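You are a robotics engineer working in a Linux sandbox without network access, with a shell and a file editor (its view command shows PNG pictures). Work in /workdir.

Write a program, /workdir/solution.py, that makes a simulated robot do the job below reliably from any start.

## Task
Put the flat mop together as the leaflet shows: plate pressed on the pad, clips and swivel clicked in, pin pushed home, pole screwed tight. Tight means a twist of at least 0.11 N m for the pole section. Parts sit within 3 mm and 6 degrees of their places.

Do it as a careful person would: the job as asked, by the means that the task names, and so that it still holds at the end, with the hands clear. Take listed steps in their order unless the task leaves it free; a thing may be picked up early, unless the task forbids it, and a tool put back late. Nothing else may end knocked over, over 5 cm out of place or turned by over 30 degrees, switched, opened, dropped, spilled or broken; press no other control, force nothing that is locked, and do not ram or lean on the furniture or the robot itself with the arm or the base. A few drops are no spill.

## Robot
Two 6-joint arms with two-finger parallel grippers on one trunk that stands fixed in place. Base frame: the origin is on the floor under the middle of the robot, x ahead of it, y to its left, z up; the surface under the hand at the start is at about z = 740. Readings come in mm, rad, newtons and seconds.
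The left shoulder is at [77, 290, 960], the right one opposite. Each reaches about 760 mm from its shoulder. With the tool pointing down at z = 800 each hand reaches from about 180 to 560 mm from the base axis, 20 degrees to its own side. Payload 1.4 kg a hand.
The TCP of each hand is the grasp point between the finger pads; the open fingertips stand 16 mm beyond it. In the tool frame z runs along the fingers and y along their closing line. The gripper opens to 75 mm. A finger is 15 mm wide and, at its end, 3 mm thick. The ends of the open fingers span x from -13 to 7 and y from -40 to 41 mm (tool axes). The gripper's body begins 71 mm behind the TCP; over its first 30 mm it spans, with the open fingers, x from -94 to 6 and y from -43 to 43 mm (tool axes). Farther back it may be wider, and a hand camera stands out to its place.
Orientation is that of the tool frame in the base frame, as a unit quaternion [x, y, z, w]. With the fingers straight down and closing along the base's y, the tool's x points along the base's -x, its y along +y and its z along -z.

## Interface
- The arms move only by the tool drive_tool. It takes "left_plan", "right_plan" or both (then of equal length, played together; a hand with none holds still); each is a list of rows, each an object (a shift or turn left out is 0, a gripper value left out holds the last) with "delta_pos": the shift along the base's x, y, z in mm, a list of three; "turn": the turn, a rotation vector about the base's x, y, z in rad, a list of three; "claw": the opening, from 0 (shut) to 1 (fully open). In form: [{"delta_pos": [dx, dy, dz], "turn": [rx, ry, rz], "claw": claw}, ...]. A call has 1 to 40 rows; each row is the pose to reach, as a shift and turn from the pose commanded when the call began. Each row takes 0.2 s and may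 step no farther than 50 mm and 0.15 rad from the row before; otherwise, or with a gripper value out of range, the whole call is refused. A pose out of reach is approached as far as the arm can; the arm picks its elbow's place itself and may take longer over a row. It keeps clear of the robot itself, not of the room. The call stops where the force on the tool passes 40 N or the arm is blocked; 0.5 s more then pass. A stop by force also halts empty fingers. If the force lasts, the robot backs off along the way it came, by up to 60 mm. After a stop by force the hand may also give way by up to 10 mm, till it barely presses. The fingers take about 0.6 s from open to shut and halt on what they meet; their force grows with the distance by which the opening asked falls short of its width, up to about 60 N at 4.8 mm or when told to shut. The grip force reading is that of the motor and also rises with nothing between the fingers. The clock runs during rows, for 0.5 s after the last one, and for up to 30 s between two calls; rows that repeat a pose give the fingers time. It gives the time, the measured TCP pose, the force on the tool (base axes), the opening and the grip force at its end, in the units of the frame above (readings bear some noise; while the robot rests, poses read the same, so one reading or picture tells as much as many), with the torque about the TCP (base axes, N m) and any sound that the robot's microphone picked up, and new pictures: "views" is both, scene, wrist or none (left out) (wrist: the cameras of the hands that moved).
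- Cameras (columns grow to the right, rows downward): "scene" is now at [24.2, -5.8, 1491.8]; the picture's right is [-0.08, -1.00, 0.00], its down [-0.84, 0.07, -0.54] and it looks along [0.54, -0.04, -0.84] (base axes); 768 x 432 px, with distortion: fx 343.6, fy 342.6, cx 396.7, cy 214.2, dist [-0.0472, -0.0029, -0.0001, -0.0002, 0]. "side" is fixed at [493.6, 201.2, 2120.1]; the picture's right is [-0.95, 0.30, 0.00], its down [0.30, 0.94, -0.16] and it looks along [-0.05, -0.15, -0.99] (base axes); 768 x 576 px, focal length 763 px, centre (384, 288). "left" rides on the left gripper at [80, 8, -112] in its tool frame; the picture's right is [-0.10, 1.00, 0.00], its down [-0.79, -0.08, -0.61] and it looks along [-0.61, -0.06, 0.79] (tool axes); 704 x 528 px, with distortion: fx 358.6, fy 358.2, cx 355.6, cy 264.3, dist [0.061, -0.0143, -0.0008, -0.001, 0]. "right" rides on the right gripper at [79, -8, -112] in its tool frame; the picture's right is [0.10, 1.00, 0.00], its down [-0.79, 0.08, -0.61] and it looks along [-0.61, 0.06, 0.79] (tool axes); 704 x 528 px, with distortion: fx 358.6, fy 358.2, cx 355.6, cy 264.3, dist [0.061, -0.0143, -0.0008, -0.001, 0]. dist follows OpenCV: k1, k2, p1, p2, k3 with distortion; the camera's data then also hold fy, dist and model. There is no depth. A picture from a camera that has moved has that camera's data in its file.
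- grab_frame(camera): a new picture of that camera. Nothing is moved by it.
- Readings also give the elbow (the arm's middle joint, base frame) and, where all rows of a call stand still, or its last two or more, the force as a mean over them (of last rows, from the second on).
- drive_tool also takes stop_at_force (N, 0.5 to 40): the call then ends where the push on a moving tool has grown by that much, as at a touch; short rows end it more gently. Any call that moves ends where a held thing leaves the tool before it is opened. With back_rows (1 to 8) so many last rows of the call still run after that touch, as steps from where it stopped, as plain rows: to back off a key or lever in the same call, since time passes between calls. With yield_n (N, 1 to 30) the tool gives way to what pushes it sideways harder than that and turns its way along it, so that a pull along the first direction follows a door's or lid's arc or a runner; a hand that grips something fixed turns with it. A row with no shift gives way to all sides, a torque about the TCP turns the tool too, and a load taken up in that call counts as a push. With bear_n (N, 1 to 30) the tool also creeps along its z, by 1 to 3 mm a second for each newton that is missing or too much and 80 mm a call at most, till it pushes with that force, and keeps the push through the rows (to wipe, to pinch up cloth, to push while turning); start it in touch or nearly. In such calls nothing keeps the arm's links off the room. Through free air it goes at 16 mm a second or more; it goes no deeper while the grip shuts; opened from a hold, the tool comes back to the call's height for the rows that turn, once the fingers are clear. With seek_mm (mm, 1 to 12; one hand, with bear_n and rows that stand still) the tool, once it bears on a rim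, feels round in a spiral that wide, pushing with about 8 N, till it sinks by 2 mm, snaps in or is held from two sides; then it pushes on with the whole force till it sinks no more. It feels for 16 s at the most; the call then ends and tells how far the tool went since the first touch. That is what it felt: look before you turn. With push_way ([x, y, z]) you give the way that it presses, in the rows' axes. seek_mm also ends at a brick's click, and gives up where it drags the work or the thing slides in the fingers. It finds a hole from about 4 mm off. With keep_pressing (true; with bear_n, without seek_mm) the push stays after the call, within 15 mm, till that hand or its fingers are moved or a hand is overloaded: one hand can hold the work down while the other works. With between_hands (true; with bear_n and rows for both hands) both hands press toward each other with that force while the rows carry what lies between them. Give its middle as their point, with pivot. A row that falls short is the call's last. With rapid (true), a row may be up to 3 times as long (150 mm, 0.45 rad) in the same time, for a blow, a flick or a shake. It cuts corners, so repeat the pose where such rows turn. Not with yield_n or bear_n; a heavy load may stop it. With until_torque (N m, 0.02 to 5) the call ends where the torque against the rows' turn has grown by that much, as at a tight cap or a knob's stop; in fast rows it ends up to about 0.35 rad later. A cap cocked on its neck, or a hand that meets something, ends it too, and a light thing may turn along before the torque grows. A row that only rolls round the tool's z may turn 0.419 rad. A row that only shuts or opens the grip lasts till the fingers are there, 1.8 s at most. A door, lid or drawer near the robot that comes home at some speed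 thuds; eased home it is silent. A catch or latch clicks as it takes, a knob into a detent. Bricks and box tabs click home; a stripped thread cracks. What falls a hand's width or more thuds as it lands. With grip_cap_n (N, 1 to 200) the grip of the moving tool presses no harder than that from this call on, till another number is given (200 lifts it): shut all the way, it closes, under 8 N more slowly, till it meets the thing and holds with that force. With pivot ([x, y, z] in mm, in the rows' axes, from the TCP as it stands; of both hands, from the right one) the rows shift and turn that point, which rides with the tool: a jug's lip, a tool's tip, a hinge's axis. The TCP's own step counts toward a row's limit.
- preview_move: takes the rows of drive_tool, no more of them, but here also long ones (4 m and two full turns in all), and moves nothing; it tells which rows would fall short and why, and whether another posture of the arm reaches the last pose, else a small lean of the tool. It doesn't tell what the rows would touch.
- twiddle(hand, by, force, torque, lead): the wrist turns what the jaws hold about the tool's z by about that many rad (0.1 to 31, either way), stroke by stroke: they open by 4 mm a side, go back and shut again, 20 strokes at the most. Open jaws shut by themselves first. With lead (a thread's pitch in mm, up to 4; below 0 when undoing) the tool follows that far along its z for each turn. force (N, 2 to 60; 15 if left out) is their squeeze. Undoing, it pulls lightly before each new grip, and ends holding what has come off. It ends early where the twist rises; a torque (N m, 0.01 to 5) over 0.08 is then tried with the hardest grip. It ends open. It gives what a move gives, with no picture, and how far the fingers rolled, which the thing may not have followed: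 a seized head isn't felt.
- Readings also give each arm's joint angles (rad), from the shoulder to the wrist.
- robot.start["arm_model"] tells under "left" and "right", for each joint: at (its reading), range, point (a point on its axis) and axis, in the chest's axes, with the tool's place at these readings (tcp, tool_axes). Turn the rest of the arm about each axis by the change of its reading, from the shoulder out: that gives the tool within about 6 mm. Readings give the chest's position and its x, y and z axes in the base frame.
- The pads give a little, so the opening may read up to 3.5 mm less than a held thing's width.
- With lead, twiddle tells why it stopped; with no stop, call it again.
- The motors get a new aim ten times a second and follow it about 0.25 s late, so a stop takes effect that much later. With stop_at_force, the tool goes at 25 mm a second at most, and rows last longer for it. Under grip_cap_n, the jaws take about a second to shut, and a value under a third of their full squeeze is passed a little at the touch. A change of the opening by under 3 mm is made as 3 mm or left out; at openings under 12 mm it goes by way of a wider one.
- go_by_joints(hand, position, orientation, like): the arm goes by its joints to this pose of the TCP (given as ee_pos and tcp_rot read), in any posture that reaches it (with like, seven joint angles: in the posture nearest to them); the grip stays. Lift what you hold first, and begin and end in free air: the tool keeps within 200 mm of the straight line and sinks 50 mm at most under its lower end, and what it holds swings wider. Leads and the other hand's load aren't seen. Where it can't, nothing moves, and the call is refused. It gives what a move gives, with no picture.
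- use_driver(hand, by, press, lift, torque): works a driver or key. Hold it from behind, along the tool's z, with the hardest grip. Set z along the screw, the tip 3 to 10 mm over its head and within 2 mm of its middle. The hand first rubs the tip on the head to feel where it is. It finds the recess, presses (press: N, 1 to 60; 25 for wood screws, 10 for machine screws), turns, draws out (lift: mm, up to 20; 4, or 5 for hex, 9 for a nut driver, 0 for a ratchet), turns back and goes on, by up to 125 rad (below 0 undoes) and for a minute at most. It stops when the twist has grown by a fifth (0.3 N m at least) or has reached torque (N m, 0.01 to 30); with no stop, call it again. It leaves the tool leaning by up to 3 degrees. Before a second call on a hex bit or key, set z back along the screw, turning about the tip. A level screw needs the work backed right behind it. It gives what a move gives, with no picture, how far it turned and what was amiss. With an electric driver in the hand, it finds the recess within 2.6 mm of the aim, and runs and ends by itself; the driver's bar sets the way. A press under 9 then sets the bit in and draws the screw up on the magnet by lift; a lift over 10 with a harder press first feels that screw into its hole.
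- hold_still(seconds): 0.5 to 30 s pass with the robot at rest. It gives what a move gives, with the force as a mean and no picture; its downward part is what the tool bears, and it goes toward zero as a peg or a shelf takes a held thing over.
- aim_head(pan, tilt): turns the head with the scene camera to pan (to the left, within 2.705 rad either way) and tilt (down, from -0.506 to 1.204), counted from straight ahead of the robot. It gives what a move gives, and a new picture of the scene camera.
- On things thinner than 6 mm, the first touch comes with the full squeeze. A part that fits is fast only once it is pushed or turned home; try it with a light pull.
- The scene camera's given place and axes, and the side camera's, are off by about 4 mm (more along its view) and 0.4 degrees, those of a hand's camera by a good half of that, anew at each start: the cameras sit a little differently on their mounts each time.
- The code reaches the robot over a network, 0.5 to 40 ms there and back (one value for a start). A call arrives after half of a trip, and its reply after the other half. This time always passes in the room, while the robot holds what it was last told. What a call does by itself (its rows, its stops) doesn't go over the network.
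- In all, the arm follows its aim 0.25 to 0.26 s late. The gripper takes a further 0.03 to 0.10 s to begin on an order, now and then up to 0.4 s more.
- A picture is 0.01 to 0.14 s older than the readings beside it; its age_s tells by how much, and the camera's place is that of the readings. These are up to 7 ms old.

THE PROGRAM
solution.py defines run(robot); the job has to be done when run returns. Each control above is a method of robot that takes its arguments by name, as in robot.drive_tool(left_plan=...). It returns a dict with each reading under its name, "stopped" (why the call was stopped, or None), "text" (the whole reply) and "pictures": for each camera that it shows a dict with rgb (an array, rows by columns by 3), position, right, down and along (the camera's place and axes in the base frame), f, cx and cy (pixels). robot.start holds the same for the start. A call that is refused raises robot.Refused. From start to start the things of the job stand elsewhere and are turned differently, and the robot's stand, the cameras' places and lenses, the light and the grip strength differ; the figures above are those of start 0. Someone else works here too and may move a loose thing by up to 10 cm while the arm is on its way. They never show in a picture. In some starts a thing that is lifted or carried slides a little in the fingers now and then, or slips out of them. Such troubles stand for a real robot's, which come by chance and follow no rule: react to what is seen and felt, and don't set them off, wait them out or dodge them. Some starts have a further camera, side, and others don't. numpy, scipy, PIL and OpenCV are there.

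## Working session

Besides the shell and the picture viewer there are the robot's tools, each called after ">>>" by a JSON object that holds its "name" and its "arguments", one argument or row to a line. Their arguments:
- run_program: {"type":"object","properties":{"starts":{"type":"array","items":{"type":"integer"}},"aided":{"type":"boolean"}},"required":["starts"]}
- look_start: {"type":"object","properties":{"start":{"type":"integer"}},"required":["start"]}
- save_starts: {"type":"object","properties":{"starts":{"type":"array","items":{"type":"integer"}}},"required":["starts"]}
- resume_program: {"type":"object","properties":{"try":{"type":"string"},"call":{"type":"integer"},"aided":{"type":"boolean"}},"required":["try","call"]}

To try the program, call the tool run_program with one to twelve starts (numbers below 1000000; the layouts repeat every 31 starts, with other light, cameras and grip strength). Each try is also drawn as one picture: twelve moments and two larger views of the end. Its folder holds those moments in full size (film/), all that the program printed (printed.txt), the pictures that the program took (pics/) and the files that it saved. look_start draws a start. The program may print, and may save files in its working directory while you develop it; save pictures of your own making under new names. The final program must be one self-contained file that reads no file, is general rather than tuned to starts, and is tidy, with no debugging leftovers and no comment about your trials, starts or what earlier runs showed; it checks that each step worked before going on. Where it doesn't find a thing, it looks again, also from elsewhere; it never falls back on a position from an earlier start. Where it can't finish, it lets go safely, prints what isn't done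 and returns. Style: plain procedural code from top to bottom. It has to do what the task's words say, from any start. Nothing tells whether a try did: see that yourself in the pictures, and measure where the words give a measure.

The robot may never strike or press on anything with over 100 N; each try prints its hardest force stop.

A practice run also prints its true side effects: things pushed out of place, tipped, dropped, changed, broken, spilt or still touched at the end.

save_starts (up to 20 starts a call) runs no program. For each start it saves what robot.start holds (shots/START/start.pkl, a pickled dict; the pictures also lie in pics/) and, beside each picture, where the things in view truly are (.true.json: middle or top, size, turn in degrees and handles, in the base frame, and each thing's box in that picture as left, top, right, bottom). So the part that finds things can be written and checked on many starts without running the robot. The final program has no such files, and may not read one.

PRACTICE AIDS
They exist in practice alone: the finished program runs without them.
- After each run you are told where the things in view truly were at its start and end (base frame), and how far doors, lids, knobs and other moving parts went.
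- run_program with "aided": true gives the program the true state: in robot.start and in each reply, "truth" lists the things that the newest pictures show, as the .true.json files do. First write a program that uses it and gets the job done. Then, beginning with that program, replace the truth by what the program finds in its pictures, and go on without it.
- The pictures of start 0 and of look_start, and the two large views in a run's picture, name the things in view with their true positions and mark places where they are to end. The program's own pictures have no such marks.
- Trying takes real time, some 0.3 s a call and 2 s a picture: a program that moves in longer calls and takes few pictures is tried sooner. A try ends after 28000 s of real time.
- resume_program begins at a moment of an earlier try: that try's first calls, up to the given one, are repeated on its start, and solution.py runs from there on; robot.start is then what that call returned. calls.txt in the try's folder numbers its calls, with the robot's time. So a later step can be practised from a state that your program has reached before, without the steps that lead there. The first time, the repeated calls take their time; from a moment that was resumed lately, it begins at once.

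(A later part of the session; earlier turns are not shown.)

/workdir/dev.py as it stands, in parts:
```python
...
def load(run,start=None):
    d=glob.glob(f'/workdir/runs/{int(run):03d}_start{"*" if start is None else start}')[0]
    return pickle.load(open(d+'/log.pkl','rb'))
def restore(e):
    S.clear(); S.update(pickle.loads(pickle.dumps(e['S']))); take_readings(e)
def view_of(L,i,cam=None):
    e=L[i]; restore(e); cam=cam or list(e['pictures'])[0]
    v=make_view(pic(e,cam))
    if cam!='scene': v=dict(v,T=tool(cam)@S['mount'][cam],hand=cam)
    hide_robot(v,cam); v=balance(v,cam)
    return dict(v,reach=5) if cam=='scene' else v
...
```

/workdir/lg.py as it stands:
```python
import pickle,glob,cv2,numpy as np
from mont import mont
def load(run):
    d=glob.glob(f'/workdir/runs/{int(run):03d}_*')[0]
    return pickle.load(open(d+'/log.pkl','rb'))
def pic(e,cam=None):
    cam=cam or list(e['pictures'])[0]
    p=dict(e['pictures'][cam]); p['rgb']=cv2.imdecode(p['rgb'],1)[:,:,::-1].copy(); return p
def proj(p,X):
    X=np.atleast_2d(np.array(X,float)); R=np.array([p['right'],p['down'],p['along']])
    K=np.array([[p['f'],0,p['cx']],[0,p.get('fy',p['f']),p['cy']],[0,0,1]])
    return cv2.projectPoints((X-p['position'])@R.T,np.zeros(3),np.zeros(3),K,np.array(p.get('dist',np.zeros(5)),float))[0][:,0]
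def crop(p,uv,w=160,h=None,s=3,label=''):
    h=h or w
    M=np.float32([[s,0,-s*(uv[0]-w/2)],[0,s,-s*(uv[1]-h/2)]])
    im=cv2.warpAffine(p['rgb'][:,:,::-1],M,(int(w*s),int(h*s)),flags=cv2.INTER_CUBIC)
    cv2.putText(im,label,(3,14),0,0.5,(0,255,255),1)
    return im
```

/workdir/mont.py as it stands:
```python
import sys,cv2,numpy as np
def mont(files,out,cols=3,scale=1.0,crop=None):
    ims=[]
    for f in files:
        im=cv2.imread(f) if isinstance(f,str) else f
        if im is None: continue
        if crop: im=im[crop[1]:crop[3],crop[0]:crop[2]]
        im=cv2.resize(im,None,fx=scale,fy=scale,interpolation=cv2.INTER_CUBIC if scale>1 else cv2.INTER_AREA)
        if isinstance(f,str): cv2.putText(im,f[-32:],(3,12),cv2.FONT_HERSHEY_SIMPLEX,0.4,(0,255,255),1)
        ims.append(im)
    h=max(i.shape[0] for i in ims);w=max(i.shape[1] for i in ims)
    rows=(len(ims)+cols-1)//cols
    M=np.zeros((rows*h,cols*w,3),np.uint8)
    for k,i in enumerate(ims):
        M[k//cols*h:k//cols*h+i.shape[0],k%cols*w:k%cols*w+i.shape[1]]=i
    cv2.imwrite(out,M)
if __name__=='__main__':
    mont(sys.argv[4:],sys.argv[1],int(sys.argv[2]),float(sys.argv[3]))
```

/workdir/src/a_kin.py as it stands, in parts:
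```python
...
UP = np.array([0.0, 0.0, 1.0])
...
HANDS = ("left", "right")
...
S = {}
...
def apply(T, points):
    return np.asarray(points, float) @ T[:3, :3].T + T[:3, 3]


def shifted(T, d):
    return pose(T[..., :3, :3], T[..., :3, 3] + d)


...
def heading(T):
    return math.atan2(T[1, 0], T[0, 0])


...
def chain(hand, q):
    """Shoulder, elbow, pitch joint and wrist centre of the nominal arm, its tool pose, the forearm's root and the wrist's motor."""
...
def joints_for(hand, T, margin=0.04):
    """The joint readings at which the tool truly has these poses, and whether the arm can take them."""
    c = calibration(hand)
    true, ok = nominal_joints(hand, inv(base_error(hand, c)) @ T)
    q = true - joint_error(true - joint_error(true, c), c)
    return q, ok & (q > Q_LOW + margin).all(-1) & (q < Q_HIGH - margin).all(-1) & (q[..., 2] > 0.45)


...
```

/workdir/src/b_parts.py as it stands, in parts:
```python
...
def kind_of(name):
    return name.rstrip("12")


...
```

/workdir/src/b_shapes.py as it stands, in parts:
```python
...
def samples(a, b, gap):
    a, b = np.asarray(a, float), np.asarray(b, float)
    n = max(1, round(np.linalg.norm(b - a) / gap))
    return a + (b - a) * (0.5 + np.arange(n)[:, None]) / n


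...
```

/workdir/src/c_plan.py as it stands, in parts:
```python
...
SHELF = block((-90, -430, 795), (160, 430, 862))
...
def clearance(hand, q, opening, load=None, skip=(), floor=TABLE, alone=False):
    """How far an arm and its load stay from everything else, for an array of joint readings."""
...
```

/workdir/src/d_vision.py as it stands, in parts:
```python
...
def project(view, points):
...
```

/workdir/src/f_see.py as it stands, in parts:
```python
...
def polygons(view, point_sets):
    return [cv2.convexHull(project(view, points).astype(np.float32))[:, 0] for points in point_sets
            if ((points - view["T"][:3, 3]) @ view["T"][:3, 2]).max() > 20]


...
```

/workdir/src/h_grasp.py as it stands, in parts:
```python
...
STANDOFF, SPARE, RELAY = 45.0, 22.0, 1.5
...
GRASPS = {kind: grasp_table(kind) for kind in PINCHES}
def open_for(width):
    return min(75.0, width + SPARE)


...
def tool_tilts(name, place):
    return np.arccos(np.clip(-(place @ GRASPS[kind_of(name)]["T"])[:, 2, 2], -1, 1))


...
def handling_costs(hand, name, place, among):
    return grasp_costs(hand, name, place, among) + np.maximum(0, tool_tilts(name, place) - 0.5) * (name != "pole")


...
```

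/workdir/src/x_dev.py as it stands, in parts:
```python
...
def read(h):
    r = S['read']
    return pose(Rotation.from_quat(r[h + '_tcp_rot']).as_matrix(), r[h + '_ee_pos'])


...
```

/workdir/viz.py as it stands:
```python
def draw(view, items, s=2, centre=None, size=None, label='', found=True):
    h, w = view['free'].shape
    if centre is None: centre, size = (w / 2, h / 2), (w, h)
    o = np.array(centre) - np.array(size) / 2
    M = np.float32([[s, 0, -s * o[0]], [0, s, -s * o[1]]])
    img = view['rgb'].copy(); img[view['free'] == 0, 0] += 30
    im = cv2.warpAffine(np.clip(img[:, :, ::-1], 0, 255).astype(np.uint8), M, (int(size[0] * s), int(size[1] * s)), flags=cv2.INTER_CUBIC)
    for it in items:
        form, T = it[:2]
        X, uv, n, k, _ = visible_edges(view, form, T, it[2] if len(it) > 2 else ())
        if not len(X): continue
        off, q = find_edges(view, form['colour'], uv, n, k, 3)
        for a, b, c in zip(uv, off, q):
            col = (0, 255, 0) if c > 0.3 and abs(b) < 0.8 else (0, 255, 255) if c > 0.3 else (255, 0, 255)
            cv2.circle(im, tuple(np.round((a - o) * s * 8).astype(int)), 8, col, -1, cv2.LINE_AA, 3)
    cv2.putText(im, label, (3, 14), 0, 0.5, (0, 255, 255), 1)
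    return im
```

```bash
cd /workdir && cat src/a_kin.py | sed -n 95,213p; cat src/b_parts.py | sed -n 1,107p
```

```text
    return (a + period / 2) % period - period / 2


def tilt_of(T):
    return math.acos(min(1.0, max(-1.0, T[2, 2])))


def skew(v):
    return np.array([[0, -v[2], v[1]], [v[2], 0, -v[0]], [-v[1], v[0], 0]])


def frame(z, y):
    z = unit(z)
    x = unit(np.cross(y, z))
    return np.column_stack([x, np.cross(z, x), z])


# ---------------------------------------------------------------- arm kinematics
# An arm's calibration: base shift (0-2, mm), base lean (3-4), joint offsets (5-10), and the sag of the
# shoulder, elbow and wrist (11-13).

SHOULDER_OUT, UPPER_ARM, WRIST_DROP = 20.0, 264.0, 74.0
FOREARM, FOREARM_ANGLE = math.hypot(245, 60), math.atan2(60, 245)
WRIST_TO_TCP = np.array([44.0, 0.0, 166.3])
TOOL_DOWN = np.diag([-1.0, 1.0, -1.0])
Q_LOW = np.array([-1.9, -1.2, 0.25, -1.536, 0.3, -2.059])
Q_HIGH = np.array([1.75, 1.9, 2.85, 1.536, 2.84, 2.059])
STIFFNESS = np.array([80.0, 80.0, 80.0, 10.0, 10.0, 10.0])
FRICTION = np.radians([0.2, 0.55, 0.4, 0.27, 0.35, 0.35])
MOST_LEAD = (128.0, 0.345)


def arm_base(hand):
    return np.array([60.0, 300.0 * SIDE[hand], 960.0])


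def chain(hand, q):
    """Shoulder, elbow, pitch joint and wrist centre of the nominal arm, its tool pose, the forearm's root and the wrist's motor."""
    s = SIDE[hand]
    R = spin(2, -s * q[..., 0])
    shoulder = arm_base(hand) + R[..., 0] * SHOULDER_OUT
    R = R @ spin(1, q[..., 1])
    elbow = shoulder + R[..., 2] * UPPER_ARM
    R = R @ spin(1, q[..., 2] - math.pi / 2)
    root, pitch = elbow + R @ (35.0, 0.0, 60.0), elbow + R @ (245.0, 0.0, 60.0)
    R = R @ spin(1, q[..., 3] - math.pi / 2)
    wrist, motor = pitch - R[..., 2] * WRIST_DROP, pitch + R @ (58.0, 0.0, -WRIST_DROP)
    R = R @ spin(0, s * (q[..., 4] - math.pi / 2)) @ spin(2, s * q[..., 5]) @ TOOL_DOWN
    return shoulder, elbow, pitch, wrist, pose(R, wrist + R @ WRIST_TO_TCP), root, motor


def nominal_joints(hand, T):
    """The elbow-up joint angles of the nominal arm for tool poses, and whether it is long enough."""
    s = SIDE[hand]
    w = T[..., :3, 3] - T[..., :3, :3] @ WRIST_TO_TCP - arm_base(hand)
    azimuth = np.arctan2(w[..., 1], w[..., 0])
    M = spin(2, -azimuth) @ T[..., :3, :3] @ TOOL_DOWN
    pitch = np.arctan2(M[..., 0, 2], M[..., 2, 2])
    r = np.hypot(w[..., 0], w[..., 1]) - SHOULDER_OUT + WRIST_DROP * np.sin(pitch)
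    h = w[..., 2] + WRIST_DROP * np.cos(pitch)
    d = np.clip(np.hypot(r, h), 60, UPPER_ARM + FOREARM - 0.01)
    q1 = np.arctan2(r, h) - np.arccos((d * d + UPPER_ARM ** 2 - FOREARM ** 2) / (2 * d * UPPER_ARM))
    q2 = np.arccos((d * d - UPPER_ARM ** 2 - FOREARM ** 2) / (2 * FOREARM * UPPER_ARM)) + FOREARM_ANGLE
    q = np.stack([-s * azimuth, q1, q2, wrap(pitch - q1 - q2 + math.pi),
                  math.pi / 2 - s * np.arcsin(np.clip(M[..., 1, 2], -1, 1)), s * np.arctan2(M[..., 1, 0], M[..., 1, 1])], -1)
    return q, (d > 61) & (d < UPPER_ARM + FOREARM - 5)


def joint_error(q, c):
    """How far the links truly stand from the motors' readings: offsets and sag under their own weight."""
    pitch, side = q[..., 1] + q[..., 2] + q[..., 3] - math.pi, q[..., 4] - math.pi / 2
    wrist = -np.sin(pitch) * (1 + 0.5 * np.cos(side))
    elbow = 4.6 * np.sin(q[..., 1] + q[..., 2] - FOREARM_ANGLE) + wrist
    zero = np.zeros_like(pitch)
    return c[5:11] + np.stack([zero, c[11] * (elbow + 8.2 * np.sin(q[..., 1]) - 8.5), c[12] * (elbow - 4.5), c[13] * wrist,
                               -0.5 * c[13] * np.sin(side) * np.cos(pitch), zero], -1)


def base_error(hand, c):
    return shifted(turned(np.eye(4), (c[3], c[4], 0), arm_base(hand)), c[:3])


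def calibration(hand, x=None):
    return (S["x"] if x is None else x)[14 * HANDS.index(hand):][:14]


def tool_at(hand, q, x=None):
    """Where the tool truly is at these joint readings."""
    c = calibration(hand, x)
    return base_error(hand, c) @ chain(hand, q + joint_error(q, c))[4]


def joints_for(hand, T, margin=0.04):
    """The joint readings at which the tool truly has these poses, and whether the arm can take them."""
    c = calibration(hand)
    true, ok = nominal_joints(hand, inv(base_error(hand, c)) @ T)
    q = true - joint_error(true - joint_error(true, c), c)
    return q, ok & (q > Q_LOW + margin).all(-1) & (q < Q_HIGH - margin).all(-1) & (q[..., 2] > 0.45)


def tip_slopes(hand, q):
    return (chain(hand, q[:, None] + 1e-4 * np.eye(6))[4][..., :3, 3] - chain(hand, q[:, None])[4][..., :3, 3]) / 1e-4


def softness(hand, q, way):
    """How many mm the tool gives along a way for each newton, for an array of joint readings."""
    return ((tip_slopes(hand, q) @ way) ** 2 / STIFFNESS).sum(1) / 1000


def bearable(hand, q, force):
    """The share of a force that the arm can bring in these postures before its command leads too far."""
    A, B = chain(hand, q)[4], chain(hand, q + tip_slopes(hand, q) @ force / STIFFNESS / 1000)[4]
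    turn = np.arccos(np.clip((np.einsum("nij,nij->n", A[:, :3, :3], B[:, :3, :3]) - 1) / 2, -1, 1))
    return 1 / np.maximum(1, np.maximum(np.linalg.norm(A[:, :3, 3] - B[:, :3, 3], axis=1) / MOST_LEAD[0], turn / MOST_LEAD[1]))


def jacobian(hand, q):
    T = tool_at(hand, q)
    return np.array([twist(U, T) for U in tool_at(hand, q + 1e-5 * np.eye(6))]).T / 1e-5


# The parts (mm). Upright parts have their origin in the middle of their foot; the pin has it where its
# shaft, which points along y, leaves the head.
PAD_TOP, PLATE_TOP, BOSS_TOP, SLOT_AT, HOLE_AT, STUB = 9.0, 11.0, 24.0, 135.0, 39.0, 26.0
FORMS = {
    "pad": shape("white", box((-175, -57.5, 0), (175, 57.5, PAD_TOP), gap=8), rim((0, 0, PAD_TOP), 165, 47.5, False, 3, BORDER)),
    "plate": shape("teal", box((-165, -47.5, 0), (165, 47.5, PLATE_TOP), 0.5, 8, gap=4),
                   ([], [block((-24.3, -20.3, PLATE_TOP), (24.3, 20.3, BOSS_TOP))]),
                   rim((SLOT_AT, 0, PLATE_TOP), 7.5, 22.4, True), rim((-SLOT_AT, 0, PLATE_TOP), 7.5, 22.4, True),
                   rim((0, 0, BOSS_TOP), 17.4, 13.4, True), rim((0, 0, BOSS_TOP), 24.3, 20.3, False)),
    "clip": shape("grey", box((-13, -31, 7.7), (13, 31, 22), 3), box((-7, -22, 0), (7, 22, 9), 0.5)),
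    "fork": shape("grey", box((-17, -13, 0), (17, 13, 24), 1.5), box((-17, 6.5, 24), (17, 13, 51), 1),
                  box((-17, -13, 24), (17, -6.5, 51), 1), ring((0, 13, HOLE_AT), EY, 4.3, RIM, 16),
                  ring((0, -13, HOLE_AT), -EY, 4.3, RIM, 16)),
    "socket": shape("teal", box((-13, -6, 0), (13, 6, 28), 0.5), cone(28, 40, 7, 14.5), ring((0, 0, 84), UP, 9.2, RIM, 24),
                    cylinder((0, 0, 40), (0, 0, 84), 14.5, (0, 1), 0.8), ring((0, 6, 14), EY, 4.2, RIM, 16),
                    ring((0, -6, 14), -EY, 4.2, RIM, 16)),
    "pin": shape("red", box((-7.8, -20.8, -7.8), (7.8, 0, 7.8), 2.5), cylinder((0, 0, 0), (0, 29.5, 0), 3.85, (0, 0)),
                 ring((0, 32, 0), EY, 2.7, OUTLINE, 16, 0.8), ([], [block((-1.6, 29, -1.6), (1.6, 31.7, 1.6))])),
    "pole": shape("teal", cylinder((0, 0, 226), (0, 0, 266), 14), cylinder((0, 0, 0), (0, 0, STUB), 8.8, (1, 0), 2),
                  cylinder((0, 0, STUB), (0, 0, 52), 13.4, (1, 0)), cone(52, 58, 13.4, 11.3),
                  bare=cylinder((0, 0, 58), (0, 0, 226), 10.8)[1]),
    "holder": shape("wood", box((-75, -40, 0), (75, 40, 36), 1, gap=5)),
    "leaflet": shape("paper", (edge((-205, -92, 0), (205, -92, 0), -EY, -UP, 0, OUTLINE, 10),
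                               [hull([(x, y, z) for x in (-210, 210) for y, z in ((-92, 0), (-85, 0), (60, 262), (64, 258))])]),
                     bare=[hull([(x, y, z) for x in (-205, 205) for y, z in ((-85, 0), (97, 0), (64, 258))])]),
}
FRINGE = shape("teal", box((-177.3, -59.8, 0), (177.3, 59.8, 5), 0.5, 8, gap=3))

# The ways in which each thing can rest, as turns from upright, the likeliest first.
QUARTER = math.pi / 2
RESTS = {"clip": [np.eye(3), spin(1, 1.03), spin(1, QUARTER), spin(1, math.pi)], "socket": [np.eye(3), spin(0, QUARTER), spin(1, QUARTER)],
         "fork": [spin(0, QUARTER), np.eye(3), spin(1, QUARTER), spin(0, math.pi)], "pole": [np.eye(3), spin(0, QUARTER)],
         "pin": [np.eye(3), spin(0, -0.17), spin(0, QUARTER)]}


def kind_of(name):
    return name.rstrip("12")


def form_of(name):
    return FORMS[kind_of(name)]


def corners_of(name):
    return np.vstack([s["points"] for s in form_of(name)["solids"]])


def middle_of(name):
    corners = corners_of(name)
    return (corners.min(0) + corners.max(0)) / 2


def twins(name, T):
    """The poses in which a thing looks just as it does in this one."""
    turns = spin(1, np.arange(4) * QUARTER) if name == "pin" else spin(2, np.arange(0, 2 * math.pi, math.pi / (18 if name == "pole" else 1)))
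    return T @ pose(turns)


def nearest_twin(name, T, like):
    return max(twins(name, T), key=lambda U: np.trace(U[:3, :3].T @ like[:3, :3]))


def rests_of(name):
    return RESTS.get(kind_of(name), [np.eye(3)])


def rest_like(name, T):
    """The way of resting that is nearest to this pose; the pose's own turn if the thing leans on something."""
    match, R = max((((twins(name, T)[:, 2, :3] @ R[2]).max(), R) for R in rests_of(name)), key=lambda m: m[0])
    return R if match > 0.98 else T[:3, :3]


def foot_of(name, R):
    """How far a thing turned like this reaches below its origin."""
    form = form_of(name)
    outline = form["kind"] == OUTLINE
    return max(-(corners_of(name) @ R[2]).min(), (form["radius"] - form["core"] @ R[2])[outline].max())


def finger_edges(hand):
    """The outline of the open fingers as the hand's own camera sees it, in the tool frame."""
    edges, to_camera, s0 = [], unit((1, 0, -1)), -SIDE[hand]
    lines = [((6.15, s0 * -23.5, -63.8), (6.15, s0 * -8.5, -63.8), UP, 14), ((6.15, s0 * -2, -66), (6.15, s0 * -2, -72), s0 * EY, 6)]
    for s in (-1, 1):
        tip, neck, root = (6.54, s * 40.24, 14.66), (6.54, s * 44.98, -12.14), (6.54, s * 58.43, -44.43)
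        a, b, c, d = ((x, s * 37.5, z) for x, z in ((6.54, 14.66), (-4.48, 14.66), (-16.63, 1.3), (-36.91, -30)))
        lines += [(tip, neck, s * EY, 12), (neck, root, s * EY, 20), (a, b, -s * EY, 5), (b, c, -s * EY, 10),
                  (c, d, -s * EY, 14), ((6.54, s * 38, 14.66), (6.54, s * 39.74, 14.66), UP, 3)]
    for a, b, out, count in lines:
        a, b = np.array(a), np.array(b)
        edges += [np.r_[a + (b - a) * k, unit(b - a), to_camera, out, 0, RIM] for k in np.linspace(0.12, 0.88, count)]
    return shape("dark", (edges, []))


def gripper_pieces(hand, opening):
    """The corners of the convex pieces of a gripper, in the tool frame."""
    sections = ((15, -4.6, 2.8), (1.3, -16.7, 5.2), (-12, -25.5, 7.5), (-47, -48, 22.5), (-57, -55, 25), (-72, -64, 25))
    pieces, h, s0 = [], opening / 2, -SIDE[hand]
    for s in (-1, 1):
        for part in (sections[:3], sections[2:]):
            pieces.append([(x, s * (h + y), z) for z, far, thick in part for x in (6.6, far) for y in (0, thick)])
    for xs, ys, zs in (((-12, 6.3), (-s0 * (h + 25), s0 * (36 - h)), (-76, -63.5)), ((-94, -10), (-47, 47), (-101, -64)),
                       ((-20, 3), (-47, 47), (-101, -75))):
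        pieces.append([(x, y, z) for x in xs for y in ys for z in zs])
    return [np.array(p, float) for p in pieces]
```

```bash
cd /workdir && cat > t80.py <<'EOF'
exec(open('dev.py').read())
for f in ('i_handle','j_steps'): exec(open(f'/workdir/src/{f}.py').read())
def note(*a): pass
def diag(name):
    T0=S['at'][name]; print(name,T0[:3,3],np.degrees(heading(T0)),T0[2,:3])
    tb=GRASPS[kind_of(name)]
    for hand in HANDS:
        T=T0@tb['T']; down=T[:,2,2]<0.1
        q,ok=joints_for(hand,T,0.07); ok&=down
        back,ok2=joints_for(hand,shifted(T,-STANDOFF*T[:,:3,2]),0.02); ok3=joints_for(hand,shifted(T,STANDOFF*UP),0.02)[1]
        c=handling_costs(hand,name,T0,np.ones(len(T),bool))
        print(hand,'down',down.sum(),'ik',ok.sum(),'back',(ok&ok2).sum(),'up',(ok&ok2&ok3).sum(),'clear',np.isfinite(c).sum(),c.min())
        for k in np.flatnonzero(ok)[::max(1,ok.sum()//6)]:
            w=tb['width'][k]
            print('   w',w,'tilt',round(np.degrees(tool_tilts(name,T0)[k])),np.degrees(q[k]).round(),ok2[k],ok3[k],'clr',clearance(hand,q[k],open_for(w),alone=True).round(1),clearance(hand,back[k],open_for(w),alone=True).round(1),'wrist',chain(hand,q[k])[3].round())
if __name__=='__main__':
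  for st,i,name in ((20,237,'fork'),(25,164,'fork'),(18,267,'pin'),(23,23,'plate')):
    L=load(43,st); restore(L[i]); print('==',st); diag(name)
EOF
python3 t80.py 2>&1 | cut -c1-170
```

```text
== 20
fork [602.83 130.26 752.62] -18.208197583609504 [ 0.  1. -0.]
left down 612 ik 15 back 9 up 9 clear 0 inf
   w 26 tilt 90 [ 35.  84.  89. -82. 126. -90.] False True clr [-41.7] [-41.7] wrist [428.  46. 751.]
   w 26 tilt 90 [ 37.  86.  80. -75. 138. -90.] True True clr [-41.6] [-41.7] wrist [440.  17. 751.]
   w 26 tilt 90 [ 38.  90.  69. -68. 149. -90.] True True clr [-41.6] [-41.7] wrist [456. -10. 751.]
   w 26 tilt 90 [  6.  84.  89. -82.  23. -90.] False True clr [-41.5] [-41.5] wrist [504. 251. 750.]
   w 26 tilt 90 [  5.  85.  86. -80.  47.  90.] False True clr [-41.4] [-41.4] wrist [513. 257. 750.]
   w 26 tilt 90 [  4.  88.  76. -73.  35.  90.] True True clr [-41.4] [-41.4] wrist [542. 269. 750.]
   w 26 tilt 90 [  3.  92.  64. -65.  24.  90.] True True clr [-41.4] [-41.4] wrist [572. 277. 751.]
   w 26 tilt 90 [ 34.  83.  91. -83. 150.  90.] False True clr [-41.6] [-41.7] wrist [425.  56. 750.]
right down 612 ik 90 back 90 up 90 clear 0 inf
   w 26 tilt 90 [ 49.  96.  52. -58. 155.  90.] True True clr [-41.6] [-41.7] wrist [414. 103. 756.]
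   w 26 tilt 90 [ 25.  94.  58. -64.  56.  89.] True True clr [-51.4] [-41.7] wrist [535. -79. 755.]
   w 26 tilt 90 [ 44.  90.  69. -70. 106. -91.] True True clr [-41.6] [-41.7] wrist [418.  52. 755.]
   w 34 tilt 95 [ 26.  93.  54. -66.  43.   5.] True True clr [-113.3] [-117.3] wrist [544. -61. 783.]
   w 34 tilt 65 [ 29.  78.  51.  -9.  50. -22.] True True clr [-44.8] [-30.2] wrist [556. -23. 864.]
   w 34 tilt 80 [ 27.  80.  62. -40.  44. -10.] True True clr [-75.2] [-67.5] wrist [549. -46. 832.]
== 25
fork [671.21 393.82 752.2 ] 175.09452325082907 [0.   1.   0.01]
left down 612 ik 39 back 24 up 24 clear 0 inf
   w 26 tilt 90 [-24.  90.  69. -68.  25. -95.] True True clr [-41.5] [-41.2] wrist [518. 509. 753.]
   w 26 tilt 90 [-15.  85.  86. -81.  65. -94.] False True clr [-42.] [-41.9] wrist [502. 417. 752.]
   w 26 tilt 90 [ -4.  87.  80. -77. 106. -94.] True True clr [-42.4] [-42.5] wrist [533. 330. 752.]
   w 26 tilt 90 [  3. 100.  45. -55. 143. -94.] True True clr [-42.6] [-42.9] wrist [604. 269. 752.]
   w 26 tilt 90 [ -7.  86.  83. -80. 123.  86.] False True clr [-41.9] [-42.2] wrist [519. 352. 752.]
   w 26 tilt 90 [-18.  85.  83. -79.  82.  86.] False True clr [-41.5] [-41.5] wrist [501. 444. 753.]
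   w 26 tilt 90 [-26.  94.  58. -62.  44.  86.] True True clr [-41.1] [-40.9] wrist [531. 532. 754.]
right down 612 ik 0 back 0 up 0 clear 0 inf
== 18
pin [ 199.14 -179.43  746.27] -160.1849821261751 [0. 0. 1.]
left down 1776 ik 118 back 112 up 112 clear 0 inf
   w 16 tilt 75 [ 75.  57. 132. -84.  93.   1.] False True clr [-72.2] [-67.9] wrist [147. -22. 834.]
   w 16 tilt 55 [ 74.  43. 125. -42.  92.   2.] True True clr [-45.1] [-56.3] wrist [161. -58. 884.]
   w 16 tilt 35 [ 74.  43. 104.  -2.  90.   2.] True True clr [-39.] [-47.7] wrist [ 179. -107.  919.]
   w 16 tilt 15 [73. 55. 73. 37. 89.  2.] True True clr [-29.5] [-21.7] wrist [ 200. -164.  933.]
   w 16 tilt 60 [ 74.  46. 128. -54.  92.   2.] True True clr [-44.7] [-55.2] wrist [157. -48. 868.]
   w 16 tilt 35 [ 74.  44. 105.  -3.  90.   2.] True True clr [-39.] [-47.7] wrist [ 179. -107.  910.]
   w 16 tilt 10 [73. 62. 63. 46. 89.  2.] True True clr [-26.4] [-18.8] wrist [ 206. -178.  920.]
right down 1776 ik 480 back 420 up 420 clear 0 inf
   w 16 tilt 55 [   7.   26.  152.   20.   36. -112.] False True clr [-18.9] [-0.1] wrist [ 236. -278.  883.]
   w 16 tilt 10 [ 21.  13. 158.  11.  79.  91.] True True clr [-19.8] [-14.3] wrist [ 222. -237.  911.]
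   w 16 tilt 30 [ 69.  37. 129.  40. 108. -37.] True True clr [-50.8] [-61.2] wrist [154. -51. 884.]
   w 16 tilt 0 [ 31.  11. 157.  13.  89. 101.] True True clr [-28.3] [-16.5] wrist [ 212. -209.  917.]
   w 16 tilt 10 [ 61.  23. 143.  22.  97. -49.] True True clr [-57.9] [-37.7] wrist [172. -99. 906.]
   w 16 tilt 90 [-22.  84. 127.  60.  31.  90.] True True clr [-93.3] [-93.2] wrist [ 182. -348.  749.]
== 23
plate [218.63 122.32 740.  ] 93.12427627720703 [0. 0. 1.]
left down 468 ik 170 back 150 up 145 clear 24 0.08663746578680469
   w 48.6 tilt 65 [ 82.  27. 158. -14. 157.  78.] True True clr [-56.] [-62.4] wrist [ 85. 112. 874.]
   w 48.6 tilt 25 [  75.   18.  156.    2.  116. -104.] True True clr [-58.] [-48.3] wrist [110. 113. 900.]
   w 40.6 tilt 50 [ 64.  66.  83.  81. 110. -16.] False True clr [-15.5] [-1.6] wrist [229. -43. 843.]
   w 48.6 tilt 20 [  71.   15.  155.    6.  111. -107.] True True clr [-62.2] [-35.9] wrist [123. 114. 911.]
   w 40.6 tilt 45 [ 63.  61.  88.  76. 109. -18.] True True clr [-3.8] [-2.1] wrist [229. -36. 858.]
   w 48.6 tilt 15 [  68.   13.  153.   11.  106. -110.] True True clr [-61.4] [-25.4] wrist [136. 114. 920.]
   w 40.6 tilt 45 [ 63.  60.  88.  76. 109. -18.] True True clr [-3.6] [-2.1] wrist [229. -36. 859.]
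right down 468 ik 153 back 149 up 149 clear 9 0.2521782630579141
   w 48.6 tilt 65 [ 88.  49. 100.  15. 155.  72.] True True clr [-52.1] [-60.1] wrist [ 75. 117. 881.]
   w 48.6 tilt 25 [  84.   48.   95.   31.  115. -103.] True True clr [-59.3] [-41.2] wrist [101. 119. 906.]
   w 40.6 tilt 5 [ 73.  68.  47.  68.  92. -24.] True True clr [-24.2] [-14.] wrist [209. 185. 937.]
   w 48.6 tilt 20 [  83.   47.   94.   34.  110. -105.] True True clr [-60.1] [-29.6] wrist [113. 119. 917.]
   w 40.6 tilt 0 [ 72.  61.  60.  58.  91. -25.] True True clr [-23.4] [-9.9] wrist [210. 170. 943.]
   w 48.6 tilt 15 [  81.   46.   92.   36.  105. -106.] True True clr [-60.] [-22.2] wrist [127. 120. 927.]
   w 40.6 tilt 5 [ 72.  55.  70.  49.  89. -25.] True True clr [-22.4] [-7.9] wrist [212. 155. 948.]
```

```bash
cd /workdir && cat > t81.py <<'EOF'
exec(open('dev.py').read())
L=load(43,14)
ims=[]
for i in (88,90,93,98):
    v=view_of(L,i)
    im=np.clip(v['rgb'],0,255).astype(np.uint8)[:,:,::-1].copy()
    for o in polygons(v,[SHELF['points']]): cv2.polylines(im,[o.astype(np.int32)],True,(0,255,0),1)
    P=np.vstack([samples((160,-430,z),(160,430,z),5) for z in (795,862)]); P=P[(P-v['T'][:3,3])@v['T'][:3,2]>30]
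    for uv in project(v,P): 
        if abs(uv).max()<2000: cv2.circle(im,(int(uv[0]),int(uv[1])),2,(0,0,255),-1)
    uv=project(v,S['at']['clip1'][None,:3,3])[0]; cv2.circle(im,(int(uv[0]),int(uv[1])),4,(255,0,255),1)
    print(i,v['T'][:3,3]); ims.append(cv2.resize(im,None,fx=.75,fy=.75))
cv2.imwrite('v/a.png',np.vstack([np.hstack(ims[:2]),np.hstack(ims[2:])]))
EOF
python3 t81.py; cat src/d_vision.py
```

```text
88 [ 329.91 -101.88  949.66]
90 [139.08 -82.32 930.84]
93 [174.92 -36.23 945.3 ]
98 [ 185.63 -153.84  946.51]


# ---------------------------------------------------------------- pictures and edge fitting


def camera_pose(picture):
    U, _, V = np.linalg.svd(np.column_stack([picture["right"], picture["down"], picture["along"]]))
    return pose(U @ V, picture["position"])


def make_view(picture):
    rgb = picture["rgb"].astype(np.float32)
    return {"rgb": rgb, "T": camera_pose(picture), "f": np.array([picture["f"], picture.get("fy", picture["f"])]),
            "c": np.array([picture["cx"], picture["cy"]]), "dist": np.array(picture.get("dist", np.zeros(5)), float),
            "free": np.ones(rgb.shape[:2], np.uint8)}


def project(view, points):
    X = apply(inv(view["T"]), points)
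    z = np.maximum(X[:, 2], 1.0)
    x, y = np.clip(X[:, 0] / z, -1.8, 1.8), np.clip(X[:, 1] / z, -1.8, 1.8)
    k1, k2, p1, p2, _ = view["dist"]
    r2 = np.minimum(x * x + y * y, 2.5)
    g = 1 + r2 * (k1 + k2 * r2)
    return np.column_stack([x * g + 2 * p1 * x * y + p2 * (r2 + 2 * x * x),
                            y * g + 2 * p2 * x * y + p1 * (r2 + 2 * y * y)]) * view["f"] + view["c"]


def rays(view, uv):
    K = np.array([[view["f"][0], 0, view["c"][0]], [0, view["f"][1], view["c"][1]], [0, 0, 1]])
    n = cv2.undistortPoints(np.asarray(uv, float).reshape(-1, 1, 2), K, view["dist"])[:, 0]
    return np.column_stack([n, np.ones(len(n))]) @ view["T"][:3, :3].T


def on_level(view, uv, z):
    d = rays(view, uv)
    return view["T"][:3, 3] + d * ((z - view["T"][2, 3]) / np.minimum(d[:, 2], -0.02))[:, None]


def crosses(solids, eye, points, grow, far):
    """Which of the rays from the eye through the points meet a solid before `far` (1 at the point)."""
    hit = np.zeros(len(points), bool)
    for s in solids:
        N = s["planes"][:, :3]
        rate = (points - eye) @ N.T
        rate[np.abs(rate) < 1e-9] = 1e-9
        t = -(N @ eye + s["planes"][:, 3] - grow) / rate
        enter = np.where(rate < 0, t, 0).max(1)
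        hit |= enter < np.minimum(np.where(rate > 0, t, np.inf).min(1), far)
    return hit


def visible_edges(view, form, T, others=()):
    """The edge samples of a shape that a view can show: points, pixels, outward pixel normals, kinds."""
    eye = apply(inv(T), view["T"][:3, 3])
    kind, sight = form["kind"], eye - form["core"]
    sight /= np.linalg.norm(sight, axis=1)[:, None]
    f1, f2 = (sight * form["n1"]).sum(1), (sight * form["n2"]).sum(1)
    out = np.cross(form["tangent"], sight)
    length = np.linalg.norm(out, axis=1)
    out /= np.maximum(length, 1e-6)[:, None]
    flat = kind >= RIM
    way = np.where(flat[:, None], form["n2"], form["n1"] + form["n2"])
    out[(kind != BARREL) & ((out * way).sum(1) < 0)] *= -1
    keep = (length > 0.2) & np.where(flat, f1 > 0.2, (kind == BARREL) | (f1 * f2 < 0))
    if (kind == BORDER).any():
        keep &= (kind == BORDER) == ("hand" in view)
    index = np.flatnonzero(keep)
    P, out = (form["core"] + out * form["radius"][:, None])[index], out[index]
    ok = ~crosses(form["solids"], eye, P, -0.35, 1.0)
    ok &= flat[index] | ~crosses(form["solids"], eye, P + 1.2 * out, 0.0, 9.0)
    X = apply(T, P)
    for other, U in others:
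        back = inv(U)
        ok &= ~crosses(other["solids"], apply(back, view["T"][:3, 3]), apply(back, X), 0.3, 0.99)
        if other["colour"] == form["colour"]:
            ok &= flat[index] | ~crosses(other["painted"], apply(back, view["T"][:3, 3]), apply(back @ T, P + 1.2 * out), 0.0, 9.0)
    uv = project(view, X)
    h, w = view["free"].shape
    ok &= (uv > 4).all(1) & (uv < (w - 5, h - 5)).all(1) & ((X - view["T"][:3, 3]) @ view["T"][:3, 2] > 30)
    ok[ok] = view["free"][uv[ok, 1].round().astype(int), uv[ok, 0].round().astype(int)] > 0
    X, uv, index = X[ok], uv[ok], index[ok]
    t = project(view, X + 0.1 * form["tangent"][index] @ T[:3, :3].T) - uv
    normal = t[:, ::-1] * (1, -1) / np.maximum(np.linalg.norm(t, axis=1), 1e-9)[:, None]
    normal *= np.sign(((project(view, X + 0.1 * out[ok] @ T[:3, :3].T) - uv) * normal).sum(1))[:, None]
    return X, uv, normal, kind[index], index


def tint(rgb):
    """How far a colour leans to blue-green (above 0) or to red (below 0), whatever its brightness."""
    cool = (rgb[..., 1] + rgb[..., 2]) / 2
    return (cool - rgb[..., 0]) / (cool + rgb[..., 0] + 12)


TINTS = {"teal": (0.13, 1.0), "grey": (-0.01, 0.13), "red": (-1.0, -0.28), "white": (-0.02, 0.2), "wood": (-0.35, -0.14),
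         "paper": (-0.05, 0.06), "dark": (-0.1, 0.15)}


def find_edges(view, colour, uv, normal, kind, reach):
    """For each sample the offset of the best edge along its normal (px), and that edge's quality (0 to 1)."""
    s = np.arange(-reach - 3.0, reach + 3.01, 0.5)
    along = normal[:, ::-1] * (1, -1)
    grid = (uv[:, None] + normal[:, None] * s[None, :, None]).astype(np.float32)
    profile = sum(cv2.remap(view["rgb"], grid + (k * along[:, None]).astype(np.float32), None, cv2.INTER_LINEAR,
                            borderMode=cv2.BORDER_REPLICATE) for k in (-1.5, -0.5, 0.5, 1.5)) / 4
    n = len(s)
    inside, outside = profile[:, 1:n - 9], profile[:, 9:n - 1]
    step = profile[:, 3:n - 7] - profile[:, 7:n - 3]
    light = (inside.mean(2) + outside.mean(2)) / 2 + 15
    low, high = TINTS[colour]
    own = tint(inside)
    belongs = np.exp(-(np.maximum(0, np.maximum(low - own, own - high)) / 0.05) ** 2)
    change = own - tint(outside)
    if colour == "teal":
        change = np.maximum(change, 0)
    elif (kind == BORDER).any():
        change, belongs = np.minimum(change, 0), np.exp(-(np.maximum(0, np.maximum(-0.03 - own, own - 0.07)) / 0.04) ** 2)
    hue_step = ((step[..., 1] + step[..., 2]) / 2 - step[..., 0]) / light * np.sign(change)
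    outline = np.maximum(hue_step, 0) * np.clip(np.abs(change) / 0.08, 0, 1)
    if colour == "grey":
        shaded = (inside.mean(2) < 70) & (own > -0.07) & (own < 0.2)
        backdrop = (outside.mean(2) > 160) | (tint(outside) < -0.04) | (tint(outside) > 0.17) | (tint(outside) < 0.02) & (outside.mean(2) > 100)
        outline += 0.2 * np.maximum(-step.mean(2) / light, 0) * (shaded & backdrop)
        belongs = np.maximum(belongs, shaded)
    belongs = belongs * cv2.remap(view["free"], grid[:, 5:n - 5].copy(), None, cv2.INTER_NEAREST)
    response = np.where((kind == RIM)[:, None], np.maximum(step.mean(2) / light * (-1 if colour == "dark" else 1), 0), outline)
    mid = response[:, 1:-1]
    peak = (mid >= response[:, :-2]) & (mid > response[:, 2:])
    at = s[6:n - 6]
    strength = mid * belongs[:, 1:-1] * peak
    best = (np.sqrt(strength) * np.exp(-0.7 * (at / reach) ** 2)).argmax(1)
    rows = np.arange(len(uv))
    a, b, c = (response[rows, best + k] for k in range(3))
    offset = at[best] + 0.25 * np.clip((a - c) / np.minimum(a - 2 * b + c, -1e-6), -1, 1)
    return offset, np.clip((strength[rows, best] - 0.035) / 0.07, 0, 1)


def belief(mm, degrees, R=None):
    """The information matrix for these uncertainties along and about the axes R."""
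    W = np.diag(1 / np.r_[np.ones(3) * mm, np.radians(np.ones(3) * degrees)] ** 2)
    B = np.kron(np.eye(2), np.eye(3) if R is None else R)
    return B @ W @ B.T


def edge_jacobian(view, X, normal, origin):
    C = apply(inv(view["T"]), X)
    g = np.column_stack([normal, -(normal * C[:, :2]).sum(1) / C[:, 2]]) * (view["f"][0] / C[:, 2:])
    g = g @ view["T"][:3, :3].T
    return np.hstack([g, np.cross(X - origin, g)])


def body(pieces, T, prior, start=None):
    """Something to fit: shapes with their poses in a common frame, where that frame is expected and how surely."""
    return {"pieces": pieces, "T": T, "prior": prior, "start": T if start is None else start}


def fit(views, bodies, others=(), reaches=(10, 7, 5, 3, 2, 2)):
    """Fit the poses of some bodies to the edges in some views; a view with a "loose" prior is shifted as well.

    Gives for each body its pose, the share and number of its edge samples that were met, that number less a part of those missed,
    and what the views tell about the pose.
    """
    origin, count = pose(None, bodies[0]["T"][:3, 3]), len(bodies)
    expected, poses = [b["T"] for b in bodies] + [origin] * len(views), [b["start"] for b in bodies] + [origin] * len(views)
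    prior = block_diag(*[b["prior"] for b in bodies], *[view.get("loose", belief(0.01, 0.001)) for view in views])
    for reach in reaches:
        J, offset, quality, owner = [np.zeros((0, len(prior)))], [np.zeros(0)], [np.zeros(0)], [np.zeros(0)]
        placed = [(k, form, poses[k] @ seat) for k, b in enumerate(bodies) for form, seat in b["pieces"]]
        for j, view in enumerate(views, count):
            view = dict(view, T=poses[j] @ inv(origin) @ view["T"])
            for k, form, T in placed:
                X, uv, normal, kind, _ = visible_edges(view, form, T, list(others) + [p[1:] for p in placed if p[2] is not T])
                if len(X):
                    o, w = find_edges(view, form["colour"], uv, normal, kind, min(reach, view.get("reach", 99)))
                    rows = np.zeros((len(X), len(prior)))
                    rows[:, 6 * k:6 * k + 6] = edge_jacobian(view, X, normal, poses[k][:3, 3])
                    rows[:, 6 * j:6 * j + 6] = -edge_jacobian(view, X, normal, poses[j][:3, 3])
                    J, offset, quality, owner = J + [rows], offset + [o], quality + [w], owner + [np.full(len(X), k)]
        J, offset, quality, owner = np.vstack(J), np.concatenate(offset), np.concatenate(quality), np.concatenate(owner)
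        away, d = np.concatenate([twist(T, T0) for T, T0 in zip(poses, expected)]), np.zeros(len(prior))
        for scale in np.geomspace(0.6 * reach, max(0.5, 0.15 * reach), 5):
            w = quality / (1 + ((offset - J @ d) / scale) ** 2) ** 2 / max(1.0, 0.3 * reach) ** 2
            H = J.T @ (J * w[:, None])
            d = np.linalg.solve(H + prior, J.T @ (w * offset) - prior @ away)
        poses = [nudged(T, d[6 * k:6 * k + 6]) for k, T in enumerate(poses)]
    for view, T in zip(views, poses[count:]):
        view["T"] = T @ inv(origin) @ view["T"] if "loose" in view else view["T"]
    pixels_per_mm = np.linalg.norm(J.reshape(len(J), len(poses), 6)[:, :count, :3], axis=(1, 2))
    good = quality * np.exp(-0.5 * ((offset - J @ d) / np.maximum(0.8, 0.35 * pixels_per_mm)) ** 2)
    return [{"T": poses[k], "score": good[owner == k].sum() / max(12, (owner == k).sum()), "count": good[owner == k].sum(),
             "evidence": (1.4 * good[owner == k] - 0.4).sum(), "info": H[6 * k:6 * k + 6, 6 * k:6 * k + 6]} for k in range(count)]


def fit_one(view, form, T, prior, others=(), reaches=(10, 7, 5, 3, 2, 2), start=None):
    return fit([view], [body([(form, np.eye(4))], T, prior, start)], others, reaches)[0]
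```

View /workdir/v/a.png

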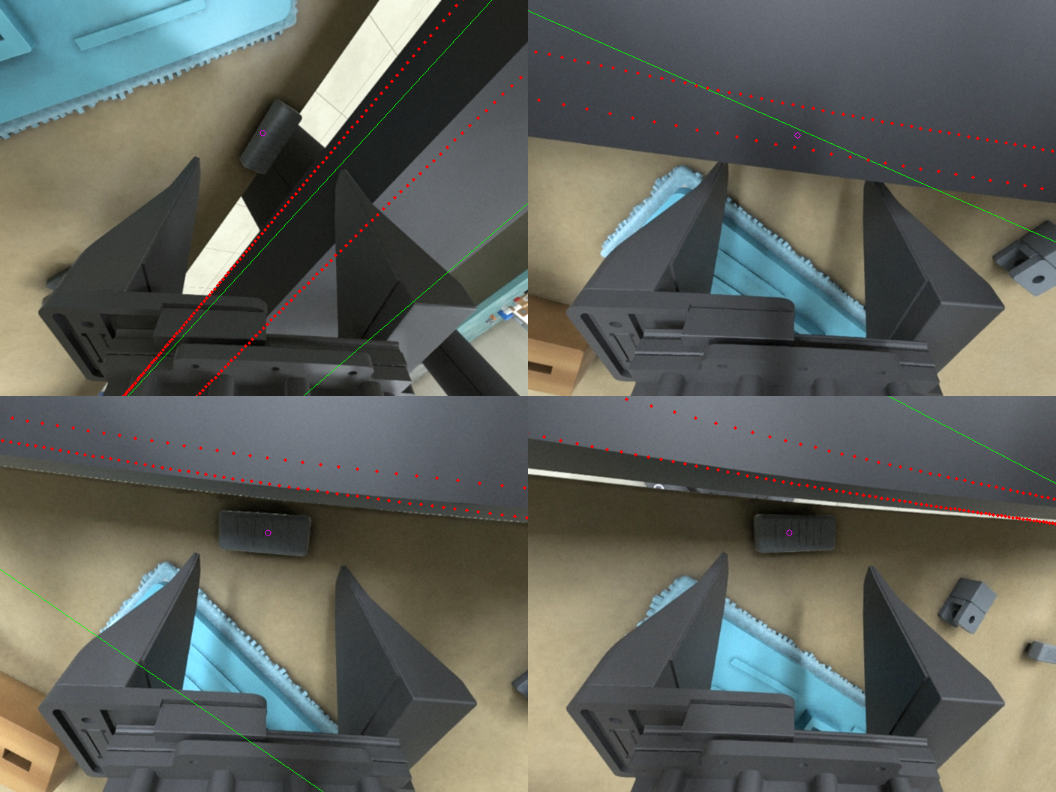

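```bash
cd /workdir && cat > t82.py <<'EOF'
exec(open('dev.py').read())
L=load(43,14)
# pixel pairs on the shelf's top front edge (full-size pixels)
pts={90:[(0,182),(700,268)],93:[(0,84),(700,165)],98:[(0,76),(700,150)],88:[(440,272),(700,40)]}
A=[];b=[]
ims=[]
for i,uv in pts.items():
    v=view_of(L,i); g=v['light']
    im=np.clip(v['rgb']*2,0,255).astype(np.uint8)[:,:,::-1].copy()
    for x,z,c in ((160,862,(0,0,255)),(168,862,(0,255,0)),(168,795,(0,255,255)),(168,740,(255,0,255))):
        P=samples((x,-430,z),(x,430,z),5); P=P[(P-v['T'][:3,3])@v['T'][:3,2]>30]
        for u in project(v,P):
            if abs(u).max()<2000: cv2.circle(im,(int(u[0]),int(u[1])),1,c,-1)
    ims.append(im[:360])
cv2.imwrite('v/a.png',np.vstack([np.hstack(ims[:2]),np.hstack(ims[2:])]))
for st in (14,18,20,23,25):
    L=load(43,st); T,h=L[20]['S']['table']; print(st,apply(T,[(a*h[0],c*h[1],0) for a in (-1,1) for c in (-1,1)])[:,:2].round().tolist())
EOF
python3 t82.py
```

```text
14 [[852.0, -744.0], [165.0, -737.0], [860.0, 132.0], [173.0, 139.0]]
18 [[161.0, -712.0], [161.0, 655.0], [865.0, -712.0], [864.0, 655.0]]
20 [[946.0, -796.0], [247.0, -792.0], [953.0, 549.0], [253.0, 553.0]]
23 [[860.0, -662.0], [159.0, -660.0], [863.0, 705.0], [162.0, 707.0]]
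25 [[248.0, -614.0], [245.0, 749.0], [958.0, -612.0], [954.0, 751.0]]
```

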